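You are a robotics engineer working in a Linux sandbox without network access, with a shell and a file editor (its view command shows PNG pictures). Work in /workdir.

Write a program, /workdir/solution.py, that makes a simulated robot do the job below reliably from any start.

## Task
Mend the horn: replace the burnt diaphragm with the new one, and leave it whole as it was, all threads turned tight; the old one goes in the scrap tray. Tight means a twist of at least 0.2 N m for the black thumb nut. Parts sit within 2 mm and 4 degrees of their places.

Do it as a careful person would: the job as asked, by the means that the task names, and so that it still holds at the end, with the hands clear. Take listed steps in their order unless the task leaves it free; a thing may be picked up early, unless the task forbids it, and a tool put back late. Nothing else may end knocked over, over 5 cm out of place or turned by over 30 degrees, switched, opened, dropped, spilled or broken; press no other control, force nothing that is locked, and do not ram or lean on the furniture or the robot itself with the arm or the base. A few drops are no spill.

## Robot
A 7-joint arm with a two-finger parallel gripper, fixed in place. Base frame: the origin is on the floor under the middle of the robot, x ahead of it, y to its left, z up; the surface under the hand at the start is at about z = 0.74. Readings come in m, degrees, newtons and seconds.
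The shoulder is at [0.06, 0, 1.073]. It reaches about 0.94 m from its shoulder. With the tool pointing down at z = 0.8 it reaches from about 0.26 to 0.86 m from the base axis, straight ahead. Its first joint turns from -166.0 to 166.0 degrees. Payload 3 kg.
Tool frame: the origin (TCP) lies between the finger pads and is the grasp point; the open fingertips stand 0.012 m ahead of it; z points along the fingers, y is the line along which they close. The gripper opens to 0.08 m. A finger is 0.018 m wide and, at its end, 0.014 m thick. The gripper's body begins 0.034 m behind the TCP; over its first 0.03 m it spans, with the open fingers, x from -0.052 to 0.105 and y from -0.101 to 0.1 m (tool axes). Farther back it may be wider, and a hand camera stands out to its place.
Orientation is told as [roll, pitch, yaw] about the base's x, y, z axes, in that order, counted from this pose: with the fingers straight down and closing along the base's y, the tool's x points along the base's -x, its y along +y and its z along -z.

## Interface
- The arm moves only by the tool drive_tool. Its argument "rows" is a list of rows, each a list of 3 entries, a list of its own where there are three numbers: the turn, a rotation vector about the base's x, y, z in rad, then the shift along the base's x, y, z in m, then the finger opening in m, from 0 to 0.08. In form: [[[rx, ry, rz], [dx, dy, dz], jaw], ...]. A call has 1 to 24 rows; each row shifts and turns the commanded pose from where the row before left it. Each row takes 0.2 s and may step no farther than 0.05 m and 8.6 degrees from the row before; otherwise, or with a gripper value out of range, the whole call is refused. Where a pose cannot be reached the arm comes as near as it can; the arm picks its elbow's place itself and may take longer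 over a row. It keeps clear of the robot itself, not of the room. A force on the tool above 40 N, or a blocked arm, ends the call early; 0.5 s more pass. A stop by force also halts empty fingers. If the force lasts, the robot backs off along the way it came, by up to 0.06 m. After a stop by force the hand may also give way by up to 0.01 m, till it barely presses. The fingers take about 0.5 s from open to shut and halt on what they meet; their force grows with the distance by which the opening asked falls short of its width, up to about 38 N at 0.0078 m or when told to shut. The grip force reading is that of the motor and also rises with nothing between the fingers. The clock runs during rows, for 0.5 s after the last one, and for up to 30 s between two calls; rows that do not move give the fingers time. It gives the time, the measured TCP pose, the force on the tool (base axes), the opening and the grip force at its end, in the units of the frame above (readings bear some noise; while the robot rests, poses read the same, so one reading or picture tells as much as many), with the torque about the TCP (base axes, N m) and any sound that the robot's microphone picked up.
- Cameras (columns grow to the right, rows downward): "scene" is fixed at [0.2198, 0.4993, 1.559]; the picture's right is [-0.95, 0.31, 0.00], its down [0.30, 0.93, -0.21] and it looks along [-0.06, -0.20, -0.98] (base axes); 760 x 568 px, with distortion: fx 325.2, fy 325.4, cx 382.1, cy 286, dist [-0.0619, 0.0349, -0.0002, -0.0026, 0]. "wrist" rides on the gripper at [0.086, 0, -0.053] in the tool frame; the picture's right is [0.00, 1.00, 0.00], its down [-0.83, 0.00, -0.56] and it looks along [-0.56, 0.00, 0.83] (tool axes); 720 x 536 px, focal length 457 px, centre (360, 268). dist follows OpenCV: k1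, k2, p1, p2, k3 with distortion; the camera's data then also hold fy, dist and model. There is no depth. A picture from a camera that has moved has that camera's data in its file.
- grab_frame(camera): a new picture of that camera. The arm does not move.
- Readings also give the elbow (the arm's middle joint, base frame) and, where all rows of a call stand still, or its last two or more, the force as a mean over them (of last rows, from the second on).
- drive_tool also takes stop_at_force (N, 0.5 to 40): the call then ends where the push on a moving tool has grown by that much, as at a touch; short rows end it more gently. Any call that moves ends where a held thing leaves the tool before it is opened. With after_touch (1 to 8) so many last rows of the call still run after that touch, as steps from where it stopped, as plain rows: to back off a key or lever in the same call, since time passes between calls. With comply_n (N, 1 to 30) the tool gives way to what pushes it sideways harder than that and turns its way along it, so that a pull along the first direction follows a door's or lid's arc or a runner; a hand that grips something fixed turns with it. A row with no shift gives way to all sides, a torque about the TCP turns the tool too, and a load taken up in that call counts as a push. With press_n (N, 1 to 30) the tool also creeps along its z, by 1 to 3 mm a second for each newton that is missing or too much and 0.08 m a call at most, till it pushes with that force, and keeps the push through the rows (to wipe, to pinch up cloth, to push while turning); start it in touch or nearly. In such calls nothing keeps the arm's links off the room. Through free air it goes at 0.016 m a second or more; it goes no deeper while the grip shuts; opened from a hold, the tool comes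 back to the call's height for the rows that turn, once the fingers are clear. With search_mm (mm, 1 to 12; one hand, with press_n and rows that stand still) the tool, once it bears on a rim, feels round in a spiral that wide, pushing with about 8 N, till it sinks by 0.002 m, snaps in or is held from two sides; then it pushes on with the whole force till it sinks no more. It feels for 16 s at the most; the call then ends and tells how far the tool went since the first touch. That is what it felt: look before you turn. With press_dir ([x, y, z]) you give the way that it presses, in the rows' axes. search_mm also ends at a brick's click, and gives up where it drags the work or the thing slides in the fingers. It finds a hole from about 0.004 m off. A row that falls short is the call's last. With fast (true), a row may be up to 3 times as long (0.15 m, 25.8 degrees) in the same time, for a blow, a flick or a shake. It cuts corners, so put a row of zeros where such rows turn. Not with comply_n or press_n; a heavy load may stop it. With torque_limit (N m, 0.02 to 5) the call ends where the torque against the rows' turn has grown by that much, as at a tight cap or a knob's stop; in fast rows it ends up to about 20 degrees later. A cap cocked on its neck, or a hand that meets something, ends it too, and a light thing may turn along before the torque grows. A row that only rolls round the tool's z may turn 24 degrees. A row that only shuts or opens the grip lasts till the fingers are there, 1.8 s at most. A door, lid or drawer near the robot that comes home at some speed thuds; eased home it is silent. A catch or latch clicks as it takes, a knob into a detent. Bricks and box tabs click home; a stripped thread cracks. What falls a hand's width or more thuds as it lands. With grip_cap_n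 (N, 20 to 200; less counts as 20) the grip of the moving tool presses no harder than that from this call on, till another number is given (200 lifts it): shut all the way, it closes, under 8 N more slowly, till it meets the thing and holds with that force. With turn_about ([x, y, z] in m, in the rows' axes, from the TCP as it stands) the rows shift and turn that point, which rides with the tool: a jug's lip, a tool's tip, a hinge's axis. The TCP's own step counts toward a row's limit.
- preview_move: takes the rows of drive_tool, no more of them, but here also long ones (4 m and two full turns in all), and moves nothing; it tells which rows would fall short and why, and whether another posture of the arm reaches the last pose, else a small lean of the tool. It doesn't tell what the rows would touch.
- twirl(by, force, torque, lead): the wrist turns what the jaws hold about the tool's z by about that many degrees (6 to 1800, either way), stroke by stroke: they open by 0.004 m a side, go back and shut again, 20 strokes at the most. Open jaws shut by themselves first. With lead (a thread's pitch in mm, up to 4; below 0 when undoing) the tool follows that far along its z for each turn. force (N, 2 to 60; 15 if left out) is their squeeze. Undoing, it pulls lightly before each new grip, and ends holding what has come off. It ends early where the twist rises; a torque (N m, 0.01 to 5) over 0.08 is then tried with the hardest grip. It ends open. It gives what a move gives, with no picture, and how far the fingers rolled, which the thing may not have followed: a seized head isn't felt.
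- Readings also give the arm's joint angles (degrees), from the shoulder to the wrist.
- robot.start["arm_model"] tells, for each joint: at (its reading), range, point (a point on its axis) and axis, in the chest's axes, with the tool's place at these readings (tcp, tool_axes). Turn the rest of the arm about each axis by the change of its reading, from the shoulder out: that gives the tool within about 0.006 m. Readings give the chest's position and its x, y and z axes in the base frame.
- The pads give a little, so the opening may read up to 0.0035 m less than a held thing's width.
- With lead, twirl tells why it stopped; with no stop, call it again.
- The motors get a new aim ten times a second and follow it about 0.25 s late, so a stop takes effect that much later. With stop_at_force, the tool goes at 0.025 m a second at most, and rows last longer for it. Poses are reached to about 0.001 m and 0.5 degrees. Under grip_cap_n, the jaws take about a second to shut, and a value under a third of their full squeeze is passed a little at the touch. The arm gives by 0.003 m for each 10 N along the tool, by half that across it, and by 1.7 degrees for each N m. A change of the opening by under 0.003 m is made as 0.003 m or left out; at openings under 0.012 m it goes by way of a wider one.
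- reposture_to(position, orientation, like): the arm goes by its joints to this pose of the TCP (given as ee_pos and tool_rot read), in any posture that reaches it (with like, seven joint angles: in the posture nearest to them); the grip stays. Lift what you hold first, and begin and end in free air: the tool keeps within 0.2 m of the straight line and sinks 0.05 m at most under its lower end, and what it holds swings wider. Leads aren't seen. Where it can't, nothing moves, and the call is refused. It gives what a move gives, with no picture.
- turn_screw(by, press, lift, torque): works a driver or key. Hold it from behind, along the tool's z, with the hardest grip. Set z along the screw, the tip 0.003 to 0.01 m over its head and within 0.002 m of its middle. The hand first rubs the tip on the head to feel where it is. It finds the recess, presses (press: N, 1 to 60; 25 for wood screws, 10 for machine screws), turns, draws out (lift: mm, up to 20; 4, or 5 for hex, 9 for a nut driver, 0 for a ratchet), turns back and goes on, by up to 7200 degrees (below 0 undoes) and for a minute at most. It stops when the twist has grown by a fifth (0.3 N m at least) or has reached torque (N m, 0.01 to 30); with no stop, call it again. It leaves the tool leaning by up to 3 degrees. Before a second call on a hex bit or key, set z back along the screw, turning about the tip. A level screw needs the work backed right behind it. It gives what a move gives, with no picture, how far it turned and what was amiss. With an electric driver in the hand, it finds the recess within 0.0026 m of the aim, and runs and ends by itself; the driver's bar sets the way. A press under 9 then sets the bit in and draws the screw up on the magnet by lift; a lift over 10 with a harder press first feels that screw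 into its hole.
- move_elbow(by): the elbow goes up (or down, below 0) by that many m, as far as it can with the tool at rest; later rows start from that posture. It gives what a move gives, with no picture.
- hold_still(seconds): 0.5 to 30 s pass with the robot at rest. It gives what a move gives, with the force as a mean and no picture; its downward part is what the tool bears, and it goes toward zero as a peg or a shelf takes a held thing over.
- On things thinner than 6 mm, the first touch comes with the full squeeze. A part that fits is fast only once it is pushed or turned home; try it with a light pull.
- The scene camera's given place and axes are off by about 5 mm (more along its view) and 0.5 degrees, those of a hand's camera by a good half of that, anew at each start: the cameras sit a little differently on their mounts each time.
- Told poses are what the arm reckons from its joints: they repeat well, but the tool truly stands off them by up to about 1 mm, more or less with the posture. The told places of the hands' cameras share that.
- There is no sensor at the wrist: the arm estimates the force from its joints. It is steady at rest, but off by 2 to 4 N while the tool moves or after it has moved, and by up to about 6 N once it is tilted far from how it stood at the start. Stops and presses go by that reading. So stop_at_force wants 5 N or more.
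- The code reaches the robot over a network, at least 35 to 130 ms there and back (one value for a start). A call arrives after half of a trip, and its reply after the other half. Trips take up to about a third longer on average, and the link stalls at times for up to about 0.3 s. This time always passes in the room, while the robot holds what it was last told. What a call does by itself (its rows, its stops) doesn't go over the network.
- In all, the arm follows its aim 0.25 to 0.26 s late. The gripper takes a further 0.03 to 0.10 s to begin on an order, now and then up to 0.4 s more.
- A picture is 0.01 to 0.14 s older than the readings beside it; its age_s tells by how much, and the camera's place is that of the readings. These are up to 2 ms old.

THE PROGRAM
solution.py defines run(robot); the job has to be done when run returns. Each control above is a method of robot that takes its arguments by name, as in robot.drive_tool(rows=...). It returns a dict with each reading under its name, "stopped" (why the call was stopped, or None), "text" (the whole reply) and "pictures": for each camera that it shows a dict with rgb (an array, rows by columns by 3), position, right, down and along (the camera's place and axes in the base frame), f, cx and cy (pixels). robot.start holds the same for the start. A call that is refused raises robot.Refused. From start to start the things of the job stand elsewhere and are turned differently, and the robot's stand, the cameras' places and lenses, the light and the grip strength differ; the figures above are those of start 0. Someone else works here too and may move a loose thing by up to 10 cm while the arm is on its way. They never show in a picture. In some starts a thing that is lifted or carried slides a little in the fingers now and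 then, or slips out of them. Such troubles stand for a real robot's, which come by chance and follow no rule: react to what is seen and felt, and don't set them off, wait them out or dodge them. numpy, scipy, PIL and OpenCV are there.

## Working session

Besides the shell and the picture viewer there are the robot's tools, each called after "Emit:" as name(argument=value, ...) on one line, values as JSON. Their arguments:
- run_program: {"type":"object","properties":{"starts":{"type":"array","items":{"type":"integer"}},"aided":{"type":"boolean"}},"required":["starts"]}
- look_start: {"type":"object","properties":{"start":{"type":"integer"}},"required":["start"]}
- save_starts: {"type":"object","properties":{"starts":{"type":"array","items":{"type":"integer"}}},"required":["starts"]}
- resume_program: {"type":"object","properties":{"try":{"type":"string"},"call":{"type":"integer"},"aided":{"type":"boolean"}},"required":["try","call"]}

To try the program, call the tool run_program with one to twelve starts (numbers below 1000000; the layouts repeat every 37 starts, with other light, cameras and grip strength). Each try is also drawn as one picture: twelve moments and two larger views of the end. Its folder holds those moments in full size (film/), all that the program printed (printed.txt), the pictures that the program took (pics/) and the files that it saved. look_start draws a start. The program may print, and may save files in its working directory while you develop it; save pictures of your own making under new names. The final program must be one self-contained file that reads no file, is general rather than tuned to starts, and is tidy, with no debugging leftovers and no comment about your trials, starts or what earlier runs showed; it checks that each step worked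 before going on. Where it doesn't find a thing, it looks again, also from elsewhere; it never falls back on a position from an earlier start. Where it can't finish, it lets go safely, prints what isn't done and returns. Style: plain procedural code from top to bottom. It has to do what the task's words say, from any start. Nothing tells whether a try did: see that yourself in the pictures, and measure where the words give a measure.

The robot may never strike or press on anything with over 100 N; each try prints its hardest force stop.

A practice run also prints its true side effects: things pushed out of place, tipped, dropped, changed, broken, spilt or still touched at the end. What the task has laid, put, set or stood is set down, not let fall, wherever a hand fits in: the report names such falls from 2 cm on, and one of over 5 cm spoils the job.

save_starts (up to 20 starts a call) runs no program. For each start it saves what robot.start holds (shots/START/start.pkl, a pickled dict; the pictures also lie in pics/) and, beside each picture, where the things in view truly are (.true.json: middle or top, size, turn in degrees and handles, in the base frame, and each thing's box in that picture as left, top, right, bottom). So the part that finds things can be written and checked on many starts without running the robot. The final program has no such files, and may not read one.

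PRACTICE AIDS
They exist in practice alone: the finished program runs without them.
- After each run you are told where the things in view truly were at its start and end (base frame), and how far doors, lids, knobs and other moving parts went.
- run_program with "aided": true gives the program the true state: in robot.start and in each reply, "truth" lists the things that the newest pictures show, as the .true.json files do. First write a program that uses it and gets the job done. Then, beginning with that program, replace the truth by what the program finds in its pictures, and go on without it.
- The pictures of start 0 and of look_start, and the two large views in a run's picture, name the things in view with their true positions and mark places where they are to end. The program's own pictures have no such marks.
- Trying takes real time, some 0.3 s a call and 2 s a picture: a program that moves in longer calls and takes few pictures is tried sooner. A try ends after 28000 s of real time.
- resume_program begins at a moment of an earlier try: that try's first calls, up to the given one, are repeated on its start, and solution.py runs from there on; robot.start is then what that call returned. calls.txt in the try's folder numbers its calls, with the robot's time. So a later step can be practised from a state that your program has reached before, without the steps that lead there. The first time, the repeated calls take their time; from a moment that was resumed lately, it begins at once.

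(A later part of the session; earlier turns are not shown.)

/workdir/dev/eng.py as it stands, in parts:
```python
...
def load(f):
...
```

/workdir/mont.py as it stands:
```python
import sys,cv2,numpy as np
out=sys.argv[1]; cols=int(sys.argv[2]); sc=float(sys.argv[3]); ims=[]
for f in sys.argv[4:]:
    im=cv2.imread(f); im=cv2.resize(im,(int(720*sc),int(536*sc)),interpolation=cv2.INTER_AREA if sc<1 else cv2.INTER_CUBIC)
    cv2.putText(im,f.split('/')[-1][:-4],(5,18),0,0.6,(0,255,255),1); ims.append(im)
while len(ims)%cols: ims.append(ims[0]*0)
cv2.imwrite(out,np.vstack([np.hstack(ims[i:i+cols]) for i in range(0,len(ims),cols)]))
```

Emit:
run_program(starts=[321,322,323,324,325,326,327,328,329,330,331,332])

```text
start 321: the program ran to its end; ended at 1276 s after 630 calls; force stops 0; side effects: none; picture: runs/050_start321/film.png
truly, at the start (base frame, m): horn driver middle [0.397, 0.62, 0.801], turned 21.0 degrees; diaphragm middle [0.611, 0.582, 0.749], turned 111.0 degrees; driver cover middle [0.397, 0.62, 0.854], turned 21.0 degrees; black thumb nut middle [0.381, 0.663, 0.862], turned 21.0 degrees; black thumb nut middle [0.369, 0.584, 0.862], turned 21.0 degrees; black thumb nut middle [0.443, 0.613, 0.862], turned 21.0 degrees; scrap tray top [0.18, 0.7, 0.744], turned 0.0 degrees; blue lead middle [-0.1, 0.564, 0.743]
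truly, at the end (base frame, m): horn driver middle [0.4, 0.62, 0.801], turned 19.0 degrees; driver cover middle [0.4, 0.621, 0.854], turned 19.0 degrees; black thumb nut middle [0.385, 0.664, 0.862], turned 159.0 degrees; black thumb nut middle [0.37, 0.585, 0.862], turned 3.0 degrees; burnt diaphragm middle [0.18, 0.702, 0.753], turned 159.0 degrees; scrap tray top [0.18, 0.7, 0.744], turned 0.0 degrees; scrap tray middle [0.18, 0.7, 0.752], turned 0.0 degrees; blue plug middle [-0.076, 0.689, 0.747], turned 0.0 degrees; blue lead middle [-0.1, 0.564, 0.743]; blue plug middle [-0.124, 0.689, 0.747], turned 0.0 degrees; test speaker middle [-0.1, 0.835, 0.786], turned 0.0 degrees
The horn is mended.

start 322: the program ran to its end; ended at 1316 s after 634 calls; force stops 0; side effects: none; picture: runs/050_start322/film.png
truly, at the start (base frame, m): horn driver middle [0.487, 0.498, 0.801], turned -20.0 degrees; diaphragm middle [0.678, 0.351, 0.749], turned -73.0 degrees; driver cover middle [0.487, 0.498, 0.854], turned -20.0 degrees; black thumb nut middle [0.503, 0.541, 0.862], turned -20.0 degrees; black thumb nut middle [0.442, 0.49, 0.862], turned -20.0 degrees; black thumb nut middle [0.517, 0.463, 0.862], turned -20.0 degrees; scrap tray top [0.28, 0.55, 0.744], turned 0.0 degrees; blue lead middle [0.0, 0.414, 0.743]; blue plug middle [0.024, 0.538, 0.747], turned 0.0 degrees; scrap tray middle [0.28, 0.55, 0.752], turned 0.0 degrees; blue plug middle [-0.024, 0.539, 0.747], turned 0.0 degrees
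truly, at the end (base frame, m): horn driver middle [0.488, 0.499, 0.801], turned -20.0 degrees; driver cover middle [0.488, 0.5, 0.854], turned -20.0 degrees; black thumb nut middle [0.503, 0.543, 0.862], turned -11.0 degrees; black thumb nut middle [0.442, 0.492, 0.862], turned -9.0 degrees; black thumb nut middle [0.517, 0.464, 0.862], turned 114.0 degrees; burnt diaphragm middle [0.28, 0.552, 0.753], turned -19.0 degrees; scrap tray top [0.28, 0.55, 0.744], turned 0.0 degrees; scrap tray middle [0.28, 0.55, 0.752], turned 0.0 degrees; blue plug middle [0.024, 0.538, 0.747], turned 0.0 degrees; blue lead middle [0.0, 0.414, 0.743]; blue plug middle [-0.024, 0.539, 0.747], turned 0.0 degrees; test speaker middle [0.0, 0.685, 0.786], turned 0.0 degrees
Setback: the arm fell short: None.
The horn is mended.

start 323: the program ran to its end; ended at 1607 s after 686 calls; force stops 0; side effects: none; picture: runs/050_start323/film.png
truly, at the start (base frame, m): horn driver middle [0.493, 0.515, 0.801], turned -20.0 degrees; diaphragm middle [0.509, 0.344, 0.749], turned 101.0 degrees; driver cover middle [0.493, 0.515, 0.854], turned -20.0 degrees; black thumb nut middle [0.508, 0.559, 0.862], turned -20.0 degrees; black thumb nut middle [0.448, 0.507, 0.862], turned -20.0 degrees; black thumb nut middle [0.522, 0.48, 0.862], turned -20.0 degrees; scrap tray top [0.18, 0.55, 0.744], turned 0.0 degrees
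truly, at the end (base frame, m): horn driver middle [0.495, 0.516, 0.801], turned -20.0 degrees; driver cover middle [0.495, 0.517, 0.854], turned -20.0 degrees; black thumb nut middle [0.511, 0.559, 0.862], turned 165.0 degrees; black thumb nut middle [0.449, 0.509, 0.862], turned 126.0 degrees; black thumb nut middle [0.524, 0.481, 0.862], turned 135.0 degrees; burnt diaphragm middle [0.18, 0.55, 0.753], turned -22.0 degrees; scrap tray top [0.18, 0.55, 0.744], turned 0.0 degrees; scrap tray middle [0.18, 0.55, 0.752], turned 0.0 degrees; blue plug middle [-0.076, 0.539, 0.747], turned 0.0 degrees; blue lead middle [-0.1, 0.414, 0.743]; blue plug middle [-0.124, 0.539, 0.747], turned 0.0 degrees; test speaker middle [-0.1, 0.685, 0.786], turned 0.0 degrees
The horn is mended.

start 324: the program ran to its end; ended at 1324 s after 661 calls; force stops 0; side effects: none; picture: runs/050_start324/film.png
truly, at the start (base frame, m): horn driver middle [0.557, 0.574, 0.801], turned -1.0 degrees; diaphragm middle [0.799, 0.455, 0.749], turned 36.0 degrees; driver cover middle [0.557, 0.574, 0.854], turned -1.0 degrees; black thumb nut middle [0.558, 0.62, 0.862], turned -1.0 degrees; black thumb nut middle [0.516, 0.552, 0.862], turned -1.0 degrees; black thumb nut middle [0.596, 0.55, 0.862], turned -1.0 degrees; scrap tray top [0.33, 0.6, 0.744], turned 0.0 degrees
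truly, at the end (base frame, m): horn driver middle [0.557, 0.574, 0.801], turned -3.0 degrees; driver cover middle [0.556, 0.574, 0.854], turned -3.0 degrees; black thumb nut middle [0.559, 0.62, 0.862], turned 100.0 degrees; black thumb nut middle [0.516, 0.552, 0.862], turned 169.0 degrees; black thumb nut middle [0.596, 0.549, 0.862], turned -135.0 degrees; burnt diaphragm middle [0.331, 0.601, 0.753], turned -30.0 degrees; scrap tray top [0.33, 0.6, 0.744], turned 0.0 degrees; scrap tray middle [0.33, 0.6, 0.752], turned 0.0 degrees; blue plug middle [0.074, 0.588, 0.747], turned 0.0 degrees; blue lead middle [0.05, 0.464, 0.743]; blue plug middle [0.026, 0.588, 0.747], turned 0.0 degrees; test speaker middle [0.05, 0.735, 0.786], turned 0.0 degrees
Setback: the thumb nut slipped out of the fingers.
The horn is mended.

start 325: the program ran to its end; ended at 1529 s after 718 calls; force stops 0; side effects: none; picture: runs/050_start325/film.png
truly, at the start (base frame, m): horn driver middle [0.542, 0.562, 0.801], turned -32.0 degrees; diaphragm middle [0.724, 0.517, 0.749], turned 66.0 degrees; driver cover middle [0.542, 0.561, 0.854], turned -32.0 degrees; black thumb nut middle [0.567, 0.6, 0.862], turned -32.0 degrees; black thumb nut middle [0.496, 0.563, 0.862], turned -32.0 degrees; black thumb nut middle [0.564, 0.521, 0.862], turned -32.0 degrees; scrap tray top [0.33, 0.65, 0.744], turned 0.0 degrees
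truly, at the end (base frame, m): horn driver middle [0.543, 0.563, 0.801], turned -34.0 degrees; driver cover middle [0.543, 0.563, 0.854], turned -34.0 degrees; black thumb nut middle [0.569, 0.601, 0.862], turned 96.0 degrees; black thumb nut middle [0.497, 0.566, 0.862], turned 140.0 degrees; burnt diaphragm middle [0.331, 0.651, 0.753], turned 156.0 degrees; scrap tray top [0.33, 0.651, 0.744], turned 0.0 degrees; scrap tray middle [0.33, 0.651, 0.752], turned 0.0 degrees; blue plug middle [0.074, 0.638, 0.747], turned 0.0 degrees; blue lead middle [0.05, 0.514, 0.743]; blue plug middle [0.026, 0.638, 0.747], turned 0.0 degrees; test speaker middle [0.05, 0.785, 0.786], turned 0.0 degrees; horn driver leaflet middle [0.512, 0.867, 0.873], turned 4.0 degrees
The horn is mended.

start 326: the program ran to its end; ended at 1330 s after 691 calls; force stops 0; side effects: none; picture: runs/050_start326/film.png
truly, at the start (base frame, m): horn driver middle [0.507, 0.569, 0.801], turned -2.0 degrees; diaphragm middle [0.415, 0.391, 0.749], turned -33.0 degrees; driver cover middle [0.507, 0.569, 0.854], turned -2.0 degrees; black thumb nut middle [0.509, 0.615, 0.862], turned -2.0 degrees; black thumb nut middle [0.466, 0.547, 0.862], turned -2.0 degrees; black thumb nut middle [0.546, 0.544, 0.862], turned -2.0 degrees; scrap tray top [0.23, 0.6, 0.744], turned 0.0 degrees; scrap tray middle [0.23, 0.6, 0.752], turned 0.0 degrees
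truly, at the end (base frame, m): horn driver middle [0.508, 0.568, 0.801], turned -2.0 degrees; driver cover middle [0.508, 0.568, 0.854], turned -2.0 degrees; black thumb nut middle [0.509, 0.614, 0.862], turned 27.0 degrees; black thumb nut middle [0.467, 0.547, 0.862], turned 153.0 degrees; black thumb nut middle [0.547, 0.544, 0.862], turned 179.0 degrees; burnt diaphragm middle [0.231, 0.601, 0.753], turned 151.0 degrees; scrap tray top [0.23, 0.6, 0.744], turned 0.0 degrees; scrap tray middle [0.23, 0.6, 0.752], turned 0.0 degrees; blue plug middle [-0.026, 0.588, 0.747], turned 0.0 degrees; blue lead middle [-0.05, 0.464, 0.743]; blue plug middle [-0.074, 0.588, 0.747], turned 0.0 degrees; horn driver leaflet middle [0.385, 0.839, 0.873], turned 3.0 degrees; test speaker middle [-0.05, 0.735, 0.786], turned 0.0 degrees
The horn is mended.

start 327: the program ran to its end; ended at 1506 s after 666 calls; force stops 0; side effects: none; picture: runs/050_start327/film.png
truly, at the start (base frame, m): horn driver middle [0.438, 0.646, 0.801], turned 18.0 degrees; diaphragm middle [0.63, 0.62, 0.749], turned -179.0 degrees; driver cover middle [0.438, 0.646, 0.854], turned 18.0 degrees; black thumb nut middle [0.424, 0.69, 0.862], turned 18.0 degrees; black thumb nut middle [0.407, 0.612, 0.862], turned 18.0 degrees; black thumb nut middle [0.483, 0.636, 0.862], turned 18.0 degrees; scrap tray top [0.18, 0.7, 0.744], turned 0.0 degrees; scrap tray middle [0.18, 0.7, 0.752], turned 0.0 degrees
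truly, at the end (base frame, m): horn driver middle [0.437, 0.647, 0.801], turned 17.0 degrees; driver cover middle [0.438, 0.647, 0.854], turned 17.0 degrees; black thumb nut middle [0.424, 0.691, 0.862], turned 139.0 degrees; black thumb nut middle [0.406, 0.613, 0.862], turned -10.0 degrees; burnt diaphragm middle [0.18, 0.701, 0.753], turned 18.0 degrees; scrap tray top [0.18, 0.7, 0.744], turned 0.0 degrees; scrap tray middle [0.18, 0.7, 0.752], turned 0.0 degrees; blue plug middle [-0.076, 0.688, 0.747], turned 0.0 degrees; horn driver leaflet middle [0.295, 0.925, 0.873], turned 11.0 degrees; blue lead middle [-0.1, 0.564, 0.743]; blue plug middle [-0.124, 0.688, 0.747], turned 0.0 degrees; test speaker middle [-0.1, 0.835, 0.786], turned 0.0 degrees
The horn is mended.

start 328: the program ran to its end; ended at 1255 s after 628 calls; force stops 0; side effects: none; picture: runs/050_start328/film.png
truly, at the start (base frame, m): horn driver middle [0.666, 0.044, 0.801], turned -26.0 degrees; diaphragm middle [0.748, -0.151, 0.749], turned -36.0 degrees; driver cover middle [0.666, 0.044, 0.854], turned -26.0 degrees; black thumb nut middle [0.686, 0.086, 0.862], turned -26.0 degrees; black thumb nut middle [0.62, 0.042, 0.862], turned -26.0 degrees; black thumb nut middle [0.691, 0.006, 0.862], turned -26.0 degrees; scrap tray top [0.552, 0.226, 0.744], turned -45.0 degrees; scrap tray middle [0.552, 0.226, 0.752], turned -45.0 degrees
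truly, at the end (base frame, m): horn driver middle [0.662, 0.044, 0.801], turned -26.0 degrees; driver cover middle [0.662, 0.044, 0.854], turned -26.0 degrees; black thumb nut middle [0.682, 0.085, 0.862], turned 158.0 degrees; black thumb nut middle [0.616, 0.04, 0.862], turned 124.0 degrees; black thumb nut middle [0.688, 0.006, 0.862], turned 120.0 degrees; burnt diaphragm middle [0.551, 0.228, 0.753], turned 115.0 degrees; scrap tray top [0.552, 0.226, 0.744], turned -45.0 degrees; scrap tray middle [0.552, 0.226, 0.752], turned -45.0 degrees; blue plug middle [0.362, 0.4, 0.747], turned -45.0 degrees; horn driver leaflet middle [0.773, 0.279, 0.873], turned -44.0 degrees; blue lead middle [0.257, 0.328, 0.743]; blue plug middle [0.328, 0.433, 0.747], turned -45.0 degrees; test speaker middle [0.449, 0.52, 0.786], turned -45.0 degrees
Setback: the arm fell short: None.
The horn is mended.

start 329: the program ran to its end; ended at 1316 s after 643 calls; force stops 0; side effects: none; picture: runs/050_start329/film.png
truly, at the start (base frame, m): horn driver middle [0.43, 0.374, 0.801], turned 18.0 degrees; diaphragm middle [0.525, 0.529, 0.749], turned 90.0 degrees; driver cover middle [0.43, 0.373, 0.854], turned 18.0 degrees; black thumb nut middle [0.416, 0.417, 0.862], turned 18.0 degrees; black thumb nut middle [0.399, 0.339, 0.862], turned 18.0 degrees; black thumb nut middle [0.475, 0.364, 0.862], turned 18.0 degrees; scrap tray top [0.23, 0.5, 0.744], turned 0.0 degrees; scrap tray middle [0.23, 0.5, 0.752], turned 0.0 degrees; horn driver leaflet middle [0.378, 0.706, 0.873], turned 5.0 degrees
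truly, at the end (base frame, m): horn driver middle [0.428, 0.379, 0.801], turned 18.0 degrees; driver cover middle [0.428, 0.379, 0.854], turned 18.0 degrees; black thumb nut middle [0.413, 0.422, 0.862], turned 172.0 degrees; black thumb nut middle [0.397, 0.344, 0.862], turned 148.0 degrees; black thumb nut middle [0.473, 0.369, 0.862], turned -180.0 degrees; burnt diaphragm middle [0.23, 0.501, 0.753], turned 153.0 degrees; scrap tray top [0.23, 0.5, 0.744], turned 0.0 degrees; scrap tray middle [0.23, 0.5, 0.752], turned 0.0 degrees; blue plug middle [-0.026, 0.489, 0.747], turned 0.0 degrees; blue lead middle [-0.05, 0.364, 0.743]; horn driver leaflet middle [0.378, 0.706, 0.873], turned 5.0 degrees; test speaker middle [-0.05, 0.635, 0.786], turned 0.0 degrees
Setback: the thumb nut does not go on.
The horn is mended.

start 330: the program ran to its end; ended at 1270 s after 625 calls; force stops 0; side effects: none; picture: runs/050_start330/film.png
truly, at the start (base frame, m): horn driver middle [0.463, 0.553, 0.801], turned -29.0 degrees; diaphragm middle [0.644, 0.383, 0.749], turned 31.0 degrees; driver cover middle [0.463, 0.553, 0.854], turned -29.0 degrees; black thumb nut middle [0.486, 0.593, 0.862], turned -29.0 degrees; black thumb nut middle [0.417, 0.552, 0.862], turned -29.0 degrees; black thumb nut middle [0.486, 0.513, 0.862], turned -29.0 degrees; scrap tray top [0.23, 0.6, 0.744], turned 0.0 degrees; blue lead middle [-0.05, 0.464, 0.743]; blue plug middle [-0.074, 0.589, 0.747], turned 0.0 degrees; blue plug middle [-0.026, 0.589, 0.747], turned 0.0 degrees; yellow plug middle [-0.156, 0.589, 0.747], turned 0.0 degrees; test speaker middle [-0.05, 0.735, 0.786], turned 0.0 degrees
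truly, at the end (base frame, m): horn driver middle [0.462, 0.553, 0.801], turned -29.0 degrees; driver cover middle [0.462, 0.553, 0.854], turned -29.0 degrees; black thumb nut middle [0.485, 0.593, 0.862], turned 117.0 degrees; black thumb nut middle [0.416, 0.552, 0.862], turned 115.0 degrees; black thumb nut middle [0.486, 0.514, 0.862], turned 140.0 degrees; burnt diaphragm middle [0.23, 0.601, 0.753], turned -33.0 degrees; scrap tray top [0.23, 0.6, 0.744], turned 0.0 degrees; scrap tray middle [0.23, 0.6, 0.752], turned 0.0 degrees; blue plug middle [-0.026, 0.589, 0.747], turned 0.0 degrees; blue lead middle [-0.05, 0.464, 0.743]; horn driver leaflet middle [0.327, 0.844, 0.873], turned -15.0 degrees; blue plug middle [-0.074, 0.589, 0.747], turned 0.0 degrees; test speaker middle [-0.05, 0.735, 0.786], turned 0.0 degrees
The horn is mended.

start 331: the program ran to its end; ended at 1298 s after 578 calls; force stops 0; side effects: none; picture: runs/050_start331/film.png
truly, at the start (base frame, m): horn driver middle [0.342, 0.481, 0.801], turned 9.0 degrees; diaphragm middle [0.616, 0.545, 0.749], turned -8.0 degrees; driver cover middle [0.342, 0.481, 0.854], turned 9.0 degrees; black thumb nut middle [0.335, 0.526, 0.862], turned 9.0 degrees; black thumb nut middle [0.306, 0.452, 0.862], turned 9.0 degrees; black thumb nut middle [0.385, 0.465, 0.862], turned 9.0 degrees; scrap tray top [0.384, 0.673, 0.744], turned 75.0 degrees
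truly, at the end (base frame, m): horn driver middle [0.342, 0.48, 0.801], turned 8.0 degrees; driver cover middle [0.342, 0.48, 0.854], turned 8.0 degrees; black thumb nut middle [0.335, 0.525, 0.862], turned -104.0 degrees; black thumb nut middle [0.306, 0.451, 0.862], turned 159.0 degrees; black thumb nut middle [0.385, 0.463, 0.862], turned 162.0 degrees; burnt diaphragm middle [0.384, 0.674, 0.753], turned 94.0 degrees; scrap tray top [0.384, 0.673, 0.744], turned 75.0 degrees; scrap tray middle [0.384, 0.673, 0.752], turned 75.0 degrees; horn driver leaflet middle [0.399, 0.881, 0.873], turned 0.0 degrees
The horn is mended.

start 332: the program ran to its end; ended at 1582 s after 685 calls; force stops 0; side effects: none; picture: runs/050_start332/film.png
truly, at the start (base frame, m): horn driver middle [0.385, 0.518, 0.801], turned -55.0 degrees; diaphragm middle [0.565, 0.503, 0.749], turned 170.0 degrees; driver cover middle [0.385, 0.518, 0.854], turned -55.0 degrees; black thumb nut middle [0.422, 0.544, 0.862], turned -55.0 degrees; black thumb nut middle [0.343, 0.538, 0.862], turned -55.0 degrees; black thumb nut middle [0.388, 0.472, 0.862], turned -55.0 degrees; scrap tray top [0.18, 0.65, 0.744], turned 0.0 degrees; scrap tray middle [0.18, 0.65, 0.752], turned 0.0 degrees
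truly, at the end (base frame, m): horn driver middle [0.383, 0.516, 0.801], turned -55.0 degrees; driver cover middle [0.383, 0.516, 0.854], turned -56.0 degrees; black thumb nut middle [0.421, 0.542, 0.862], turned 85.0 degrees; black thumb nut middle [0.342, 0.536, 0.862], turned 78.0 degrees; burnt diaphragm middle [0.181, 0.651, 0.753], turned 156.0 degrees; scrap tray top [0.18, 0.65, 0.744], turned 0.0 degrees; scrap tray middle [0.18, 0.65, 0.752], turned 0.0 degrees; blue plug middle [-0.076, 0.638, 0.747], turned 0.0 degrees; horn driver leaflet middle [0.334, 0.852, 0.873], turned -5.0 degrees; blue lead middle [-0.1, 0.514, 0.743]; blue plug middle [-0.124, 0.638, 0.747], turned 0.0 degrees; test speaker middle [-0.1, 0.785, 0.786], turned 0.0 degrees
The horn is mended.
```

```bash
cd /workdir; md5sum solution.py runs/050_start332/solution.py; cat > dev/chk.py <<'E'
import cv2,numpy as np,glob,json,sys
A=np.array([[0,1,0],[-0.8263,0,-0.5633],[-0.5633,0,0.8263]]).T
ims=[]
for d in sorted(glob.glob('/workdir/runs/%s_*'%sys.argv[1])):
    F=sorted(glob.glob(d+'/pics/*wrist.png'),key=lambda f:int(f.split('/')[-1].split('_')[0]))
    last=F[-2]
    # the last picture with a red ring high up on the horn and the fingers open round it
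    ring=None
    for f in F[-28:]:
        im=cv2.imread(f).astype(int); red=(im[...,2]>1.6*im[...,1]+10)&(im[...,2]>50)
        p=json.load(open(f[:-4]+'.json')); ax=np.array([p['right'],p['down'],p['along']]).T@A.T; tcp=np.array(p['position'])-ax@[0.086,0,-0.054]
        if red.sum()>6000 and 0.885<tcp[2]<0.905: ring=f
    for f in (ring,last):
        im=cv2.imread(f) if f else np.zeros((536,720,3),'u1')
        im=cv2.resize((255*(im/255)**0.7).astype('u1'),None,fx=.36,fy=.36,interpolation=cv2.INTER_AREA); cv2.putText(im,d[-3:],(3,14),0,.5,(0,255,255),1); ims.append(im)
cv2.imwrite('/workdir/view/a.png',np.vstack([np.hstack(ims[i:i+6]) for i in range(0,len(ims),6)]))
E
python3 dev/chk.py 050
```

```text
6d368aa61ada0fbf49f0a7515cb85072  solution.py
6d368aa61ada0fbf49f0a7515cb85072  runs/050_start332/solution.py
```

View /workdir/view/a.png

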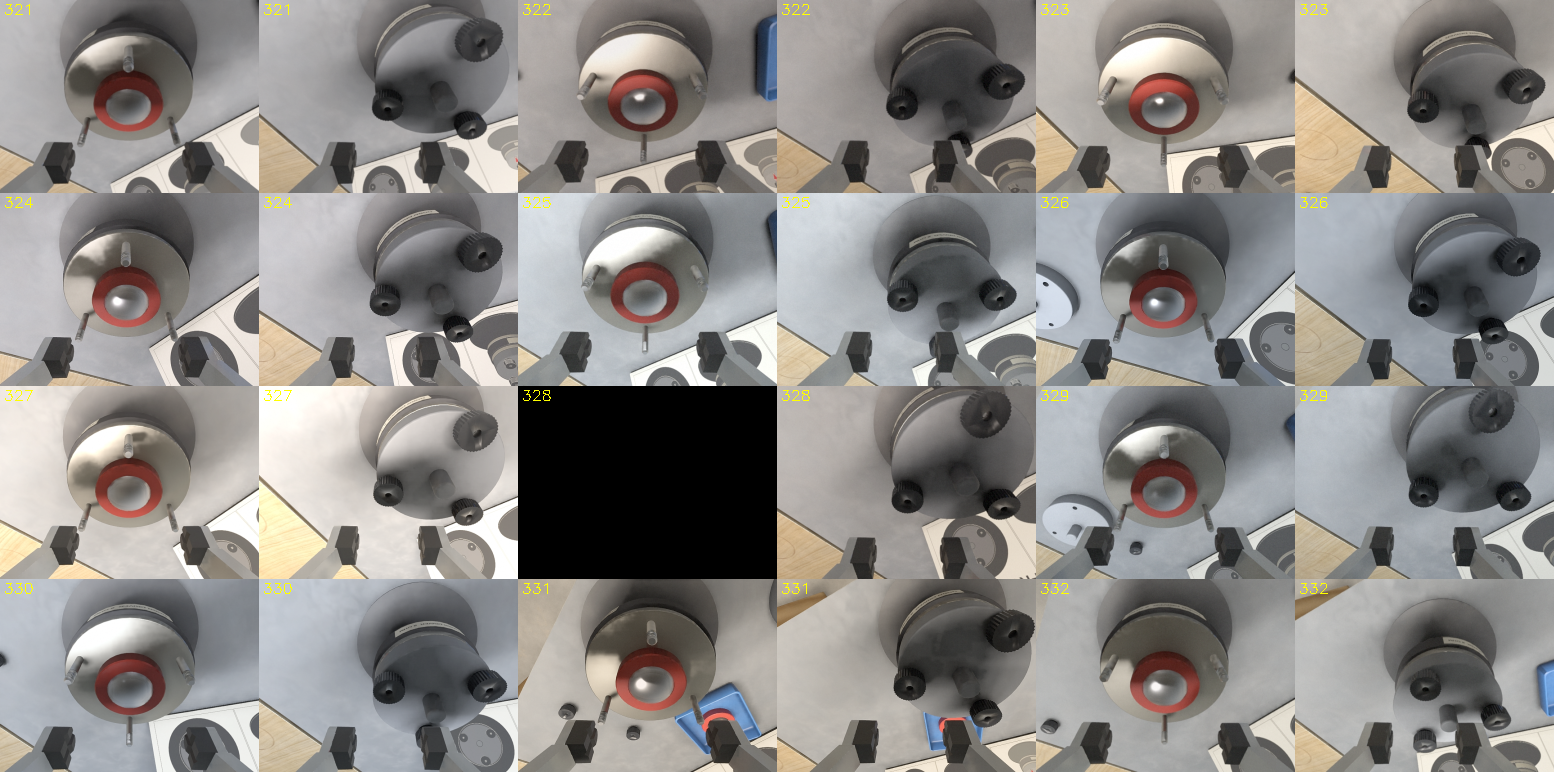

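```bash
cd /workdir && md5sum solution.py dev/final_solution.py && cat dev/mont.py && for s in 325 328 332; do echo "== $s"; ls runs/050_start$s; ls runs/050_start$s/pics | grep png | tr '\n' ' '; echo; cat runs/050_start$s/printed.txt | head -40; done
```

```text
6d368aa61ada0fbf49f0a7515cb85072  solution.py
6d368aa61ada0fbf49f0a7515cb85072  dev/final_solution.py
import cv2,numpy as np,sys
d='/workdir/runs/'+sys.argv[1]+'/pics/'
ims=[]
for n in sys.argv[2:]:
    im=cv2.imread(d+'%s_wrist.png'%n); im=(255*(im/255)**0.7).astype('u1'); im=cv2.resize(im,None,fx=.6,fy=.6); cv2.putText(im,n,(5,20),0,.6,(0,255,255),2); ims.append(im)
while len(ims)%3: ims.append(ims[0]*0)
cv2.imwrite('/workdir/view/a.png',np.vstack([np.hstack(ims[i:i+3]) for i in range(0,len(ims),3)]))
== 325
calls.txt
film
film.png
pics
printed.txt
solution.py
000_scene.png 000_wrist.png 004_wrist.png 009_wrist.png 011_wrist.png 014_wrist.png 016_wrist.png 025_wrist.png 028_wrist.png 030_wrist.png 034_wrist.png 036_wrist.png 039_wrist.png 044_wrist.png 131_wrist.png 142_wrist.png 146_wrist.png 220_wrist.png 231_wrist.png 236_wrist.png 304_wrist.png 311_wrist.png 315_wrist.png 333_wrist.png 339_wrist.png 342_wrist.png 345_wrist.png 367_wrist.png 373_wrist.png 377_wrist.png 381_wrist.png 393_wrist.png 403_wrist.png 406_wrist.png 418_wrist.png 424_wrist.png 429_wrist.png 440_wrist.png 449_wrist.png 454_wrist.png 473_wrist.png 500_wrist.png 515_wrist.png 534_wrist.png 547_wrist.png 561_wrist.png 576_wrist.png 589_wrist.png 594_wrist.png 612_wrist.png 636_wrist.png 653_wrist.png 668_wrist.png 683_wrist.png 688_wrist.png 698_wrist.png 723_wrist.png 740_wrist.png 753_wrist.png 775_wrist.png 778_wrist.png 
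The horn is mended.
== 328
calls.txt
film
film.png
pics
printed.txt
solution.py
000_scene.png 000_wrist.png 003_wrist.png 007_wrist.png 010_wrist.png 012_wrist.png 015_wrist.png 023_wrist.png 026_wrist.png 028_wrist.png 032_wrist.png 034_wrist.png 037_wrist.png 042_wrist.png 121_wrist.png 128_wrist.png 132_wrist.png 203_wrist.png 212_wrist.png 216_wrist.png 282_wrist.png 288_wrist.png 293_wrist.png 311_wrist.png 321_wrist.png 324_wrist.png 327_wrist.png 342_wrist.png 349_wrist.png 355_wrist.png 359_wrist.png 370_wrist.png 377_wrist.png 384_wrist.png 393_wrist.png 407_wrist.png 418_wrist.png 425_wrist.png 430_wrist.png 443_wrist.png 467_wrist.png 483_wrist.png 499_wrist.png 518_wrist.png 523_wrist.png 534_wrist.png 557_wrist.png 571_wrist.png 583_wrist.png 599_wrist.png 604_wrist.png 614_wrist.png 636_wrist.png 653_wrist.png 666_wrist.png 680_wrist.png 683_wrist.png 
Setback: the arm fell short: None.
The horn is mended.
== 332
calls.txt
film
film.png
pics
printed.txt
solution.py
000_scene.png 000_wrist.png 003_wrist.png 007_wrist.png 010_wrist.png 012_wrist.png 015_wrist.png 023_wrist.png 026_wrist.png 028_wrist.png 032_wrist.png 035_wrist.png 037_wrist.png 042_wrist.png 120_wrist.png 128_wrist.png 133_wrist.png 195_wrist.png 206_wrist.png 210_wrist.png 278_wrist.png 285_wrist.png 289_wrist.png 303_wrist.png 309_wrist.png 312_wrist.png 316_wrist.png 335_wrist.png 345_wrist.png 350_wrist.png 355_wrist.png 370_wrist.png 379_wrist.png 385_wrist.png 398_wrist.png 403_wrist.png 409_wrist.png 421_wrist.png 444_wrist.png 458_wrist.png 470_wrist.png 492_wrist.png 497_wrist.png 510_wrist.png 538_wrist.png 553_wrist.png 569_wrist.png 584_wrist.png 598_wrist.png 615_wrist.png 628_wrist.png 634_wrist.png 647_wrist.png 672_wrist.png 692_wrist.png 710_wrist.png 724_wrist.png 740_wrist.png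 742_wrist.png 
The horn is mended.
```

```bash
cd /workdir && python3 dev/mont.py 050_start325 683 688 698 723 740 753 775 778 && cp view/a.png view/chk325.png && python3 dev/mont.py 050_start328 359 370 377 384 393 407 418 425 430 666 680 683 && cp view/a.png view/chk328.png && python3 dev/mont.py 050_start332 672 692 710 724 740 742 && cp view/a.png view/chk332.png
```

```text
(no output)
```

View /workdir/view/chk325.png

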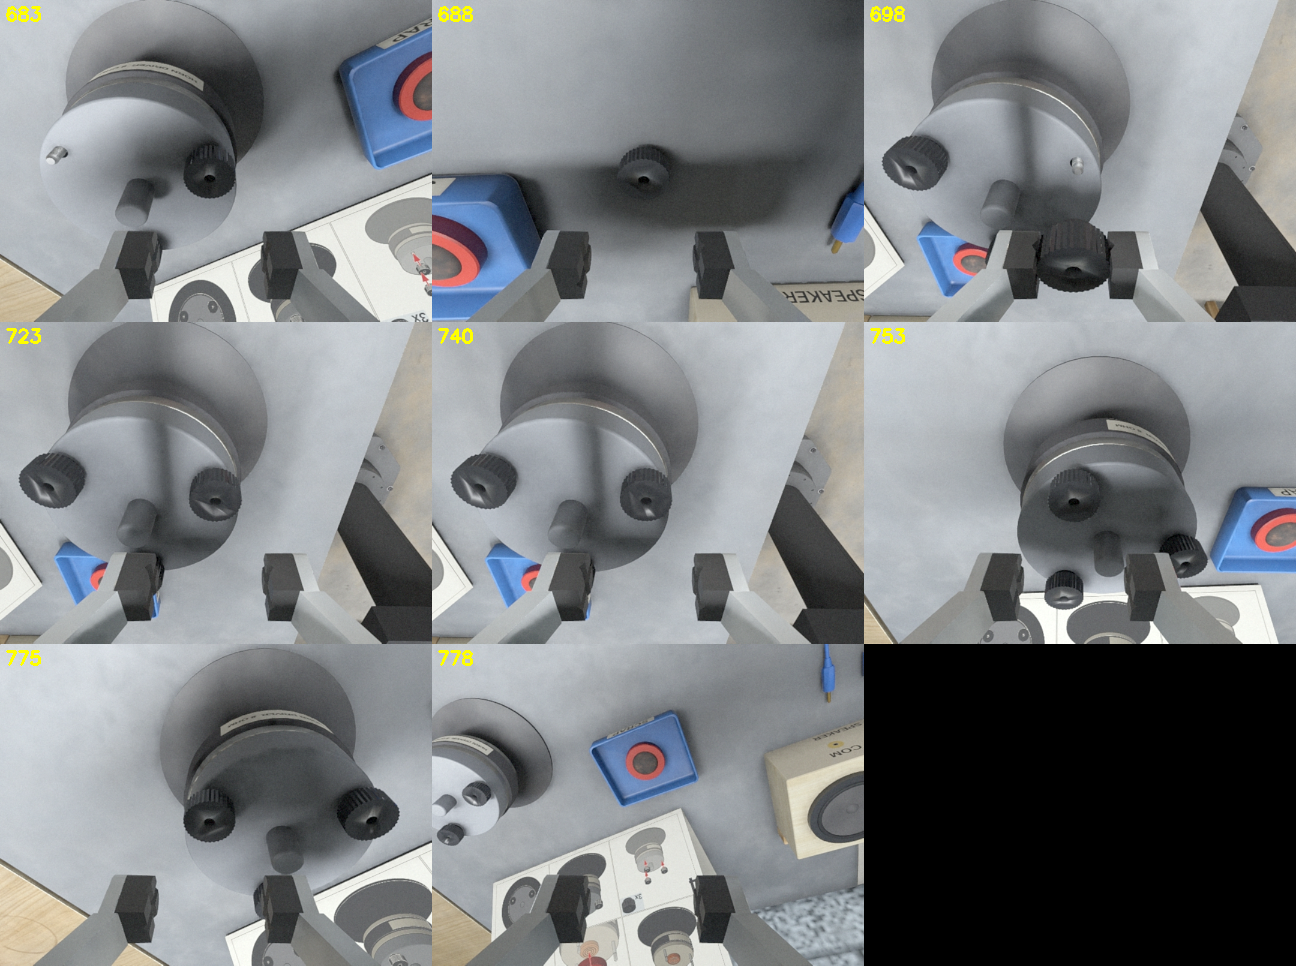

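View /workdir/view/chk328.png

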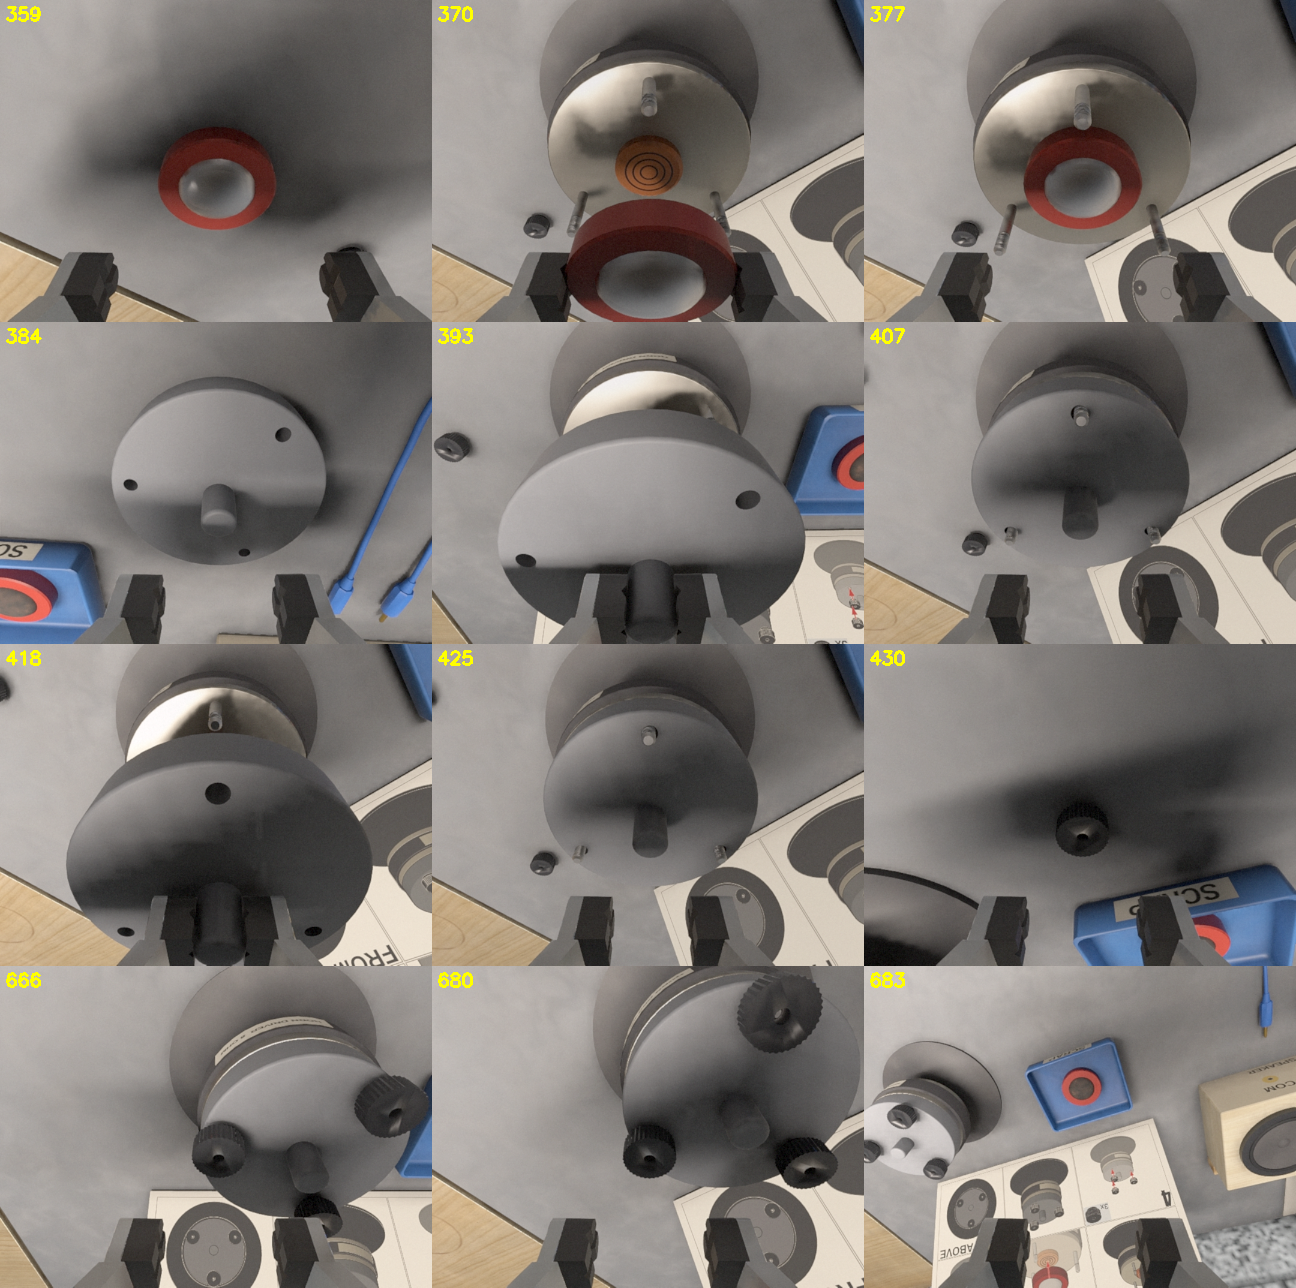

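View /workdir/view/chk332.png

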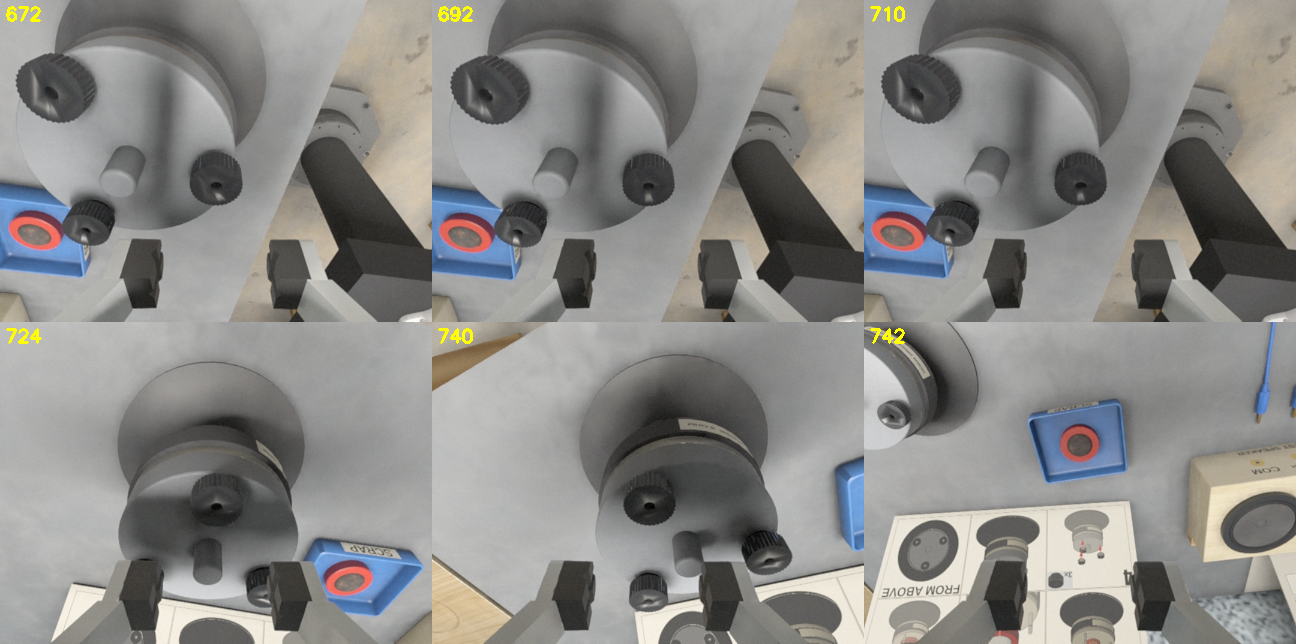

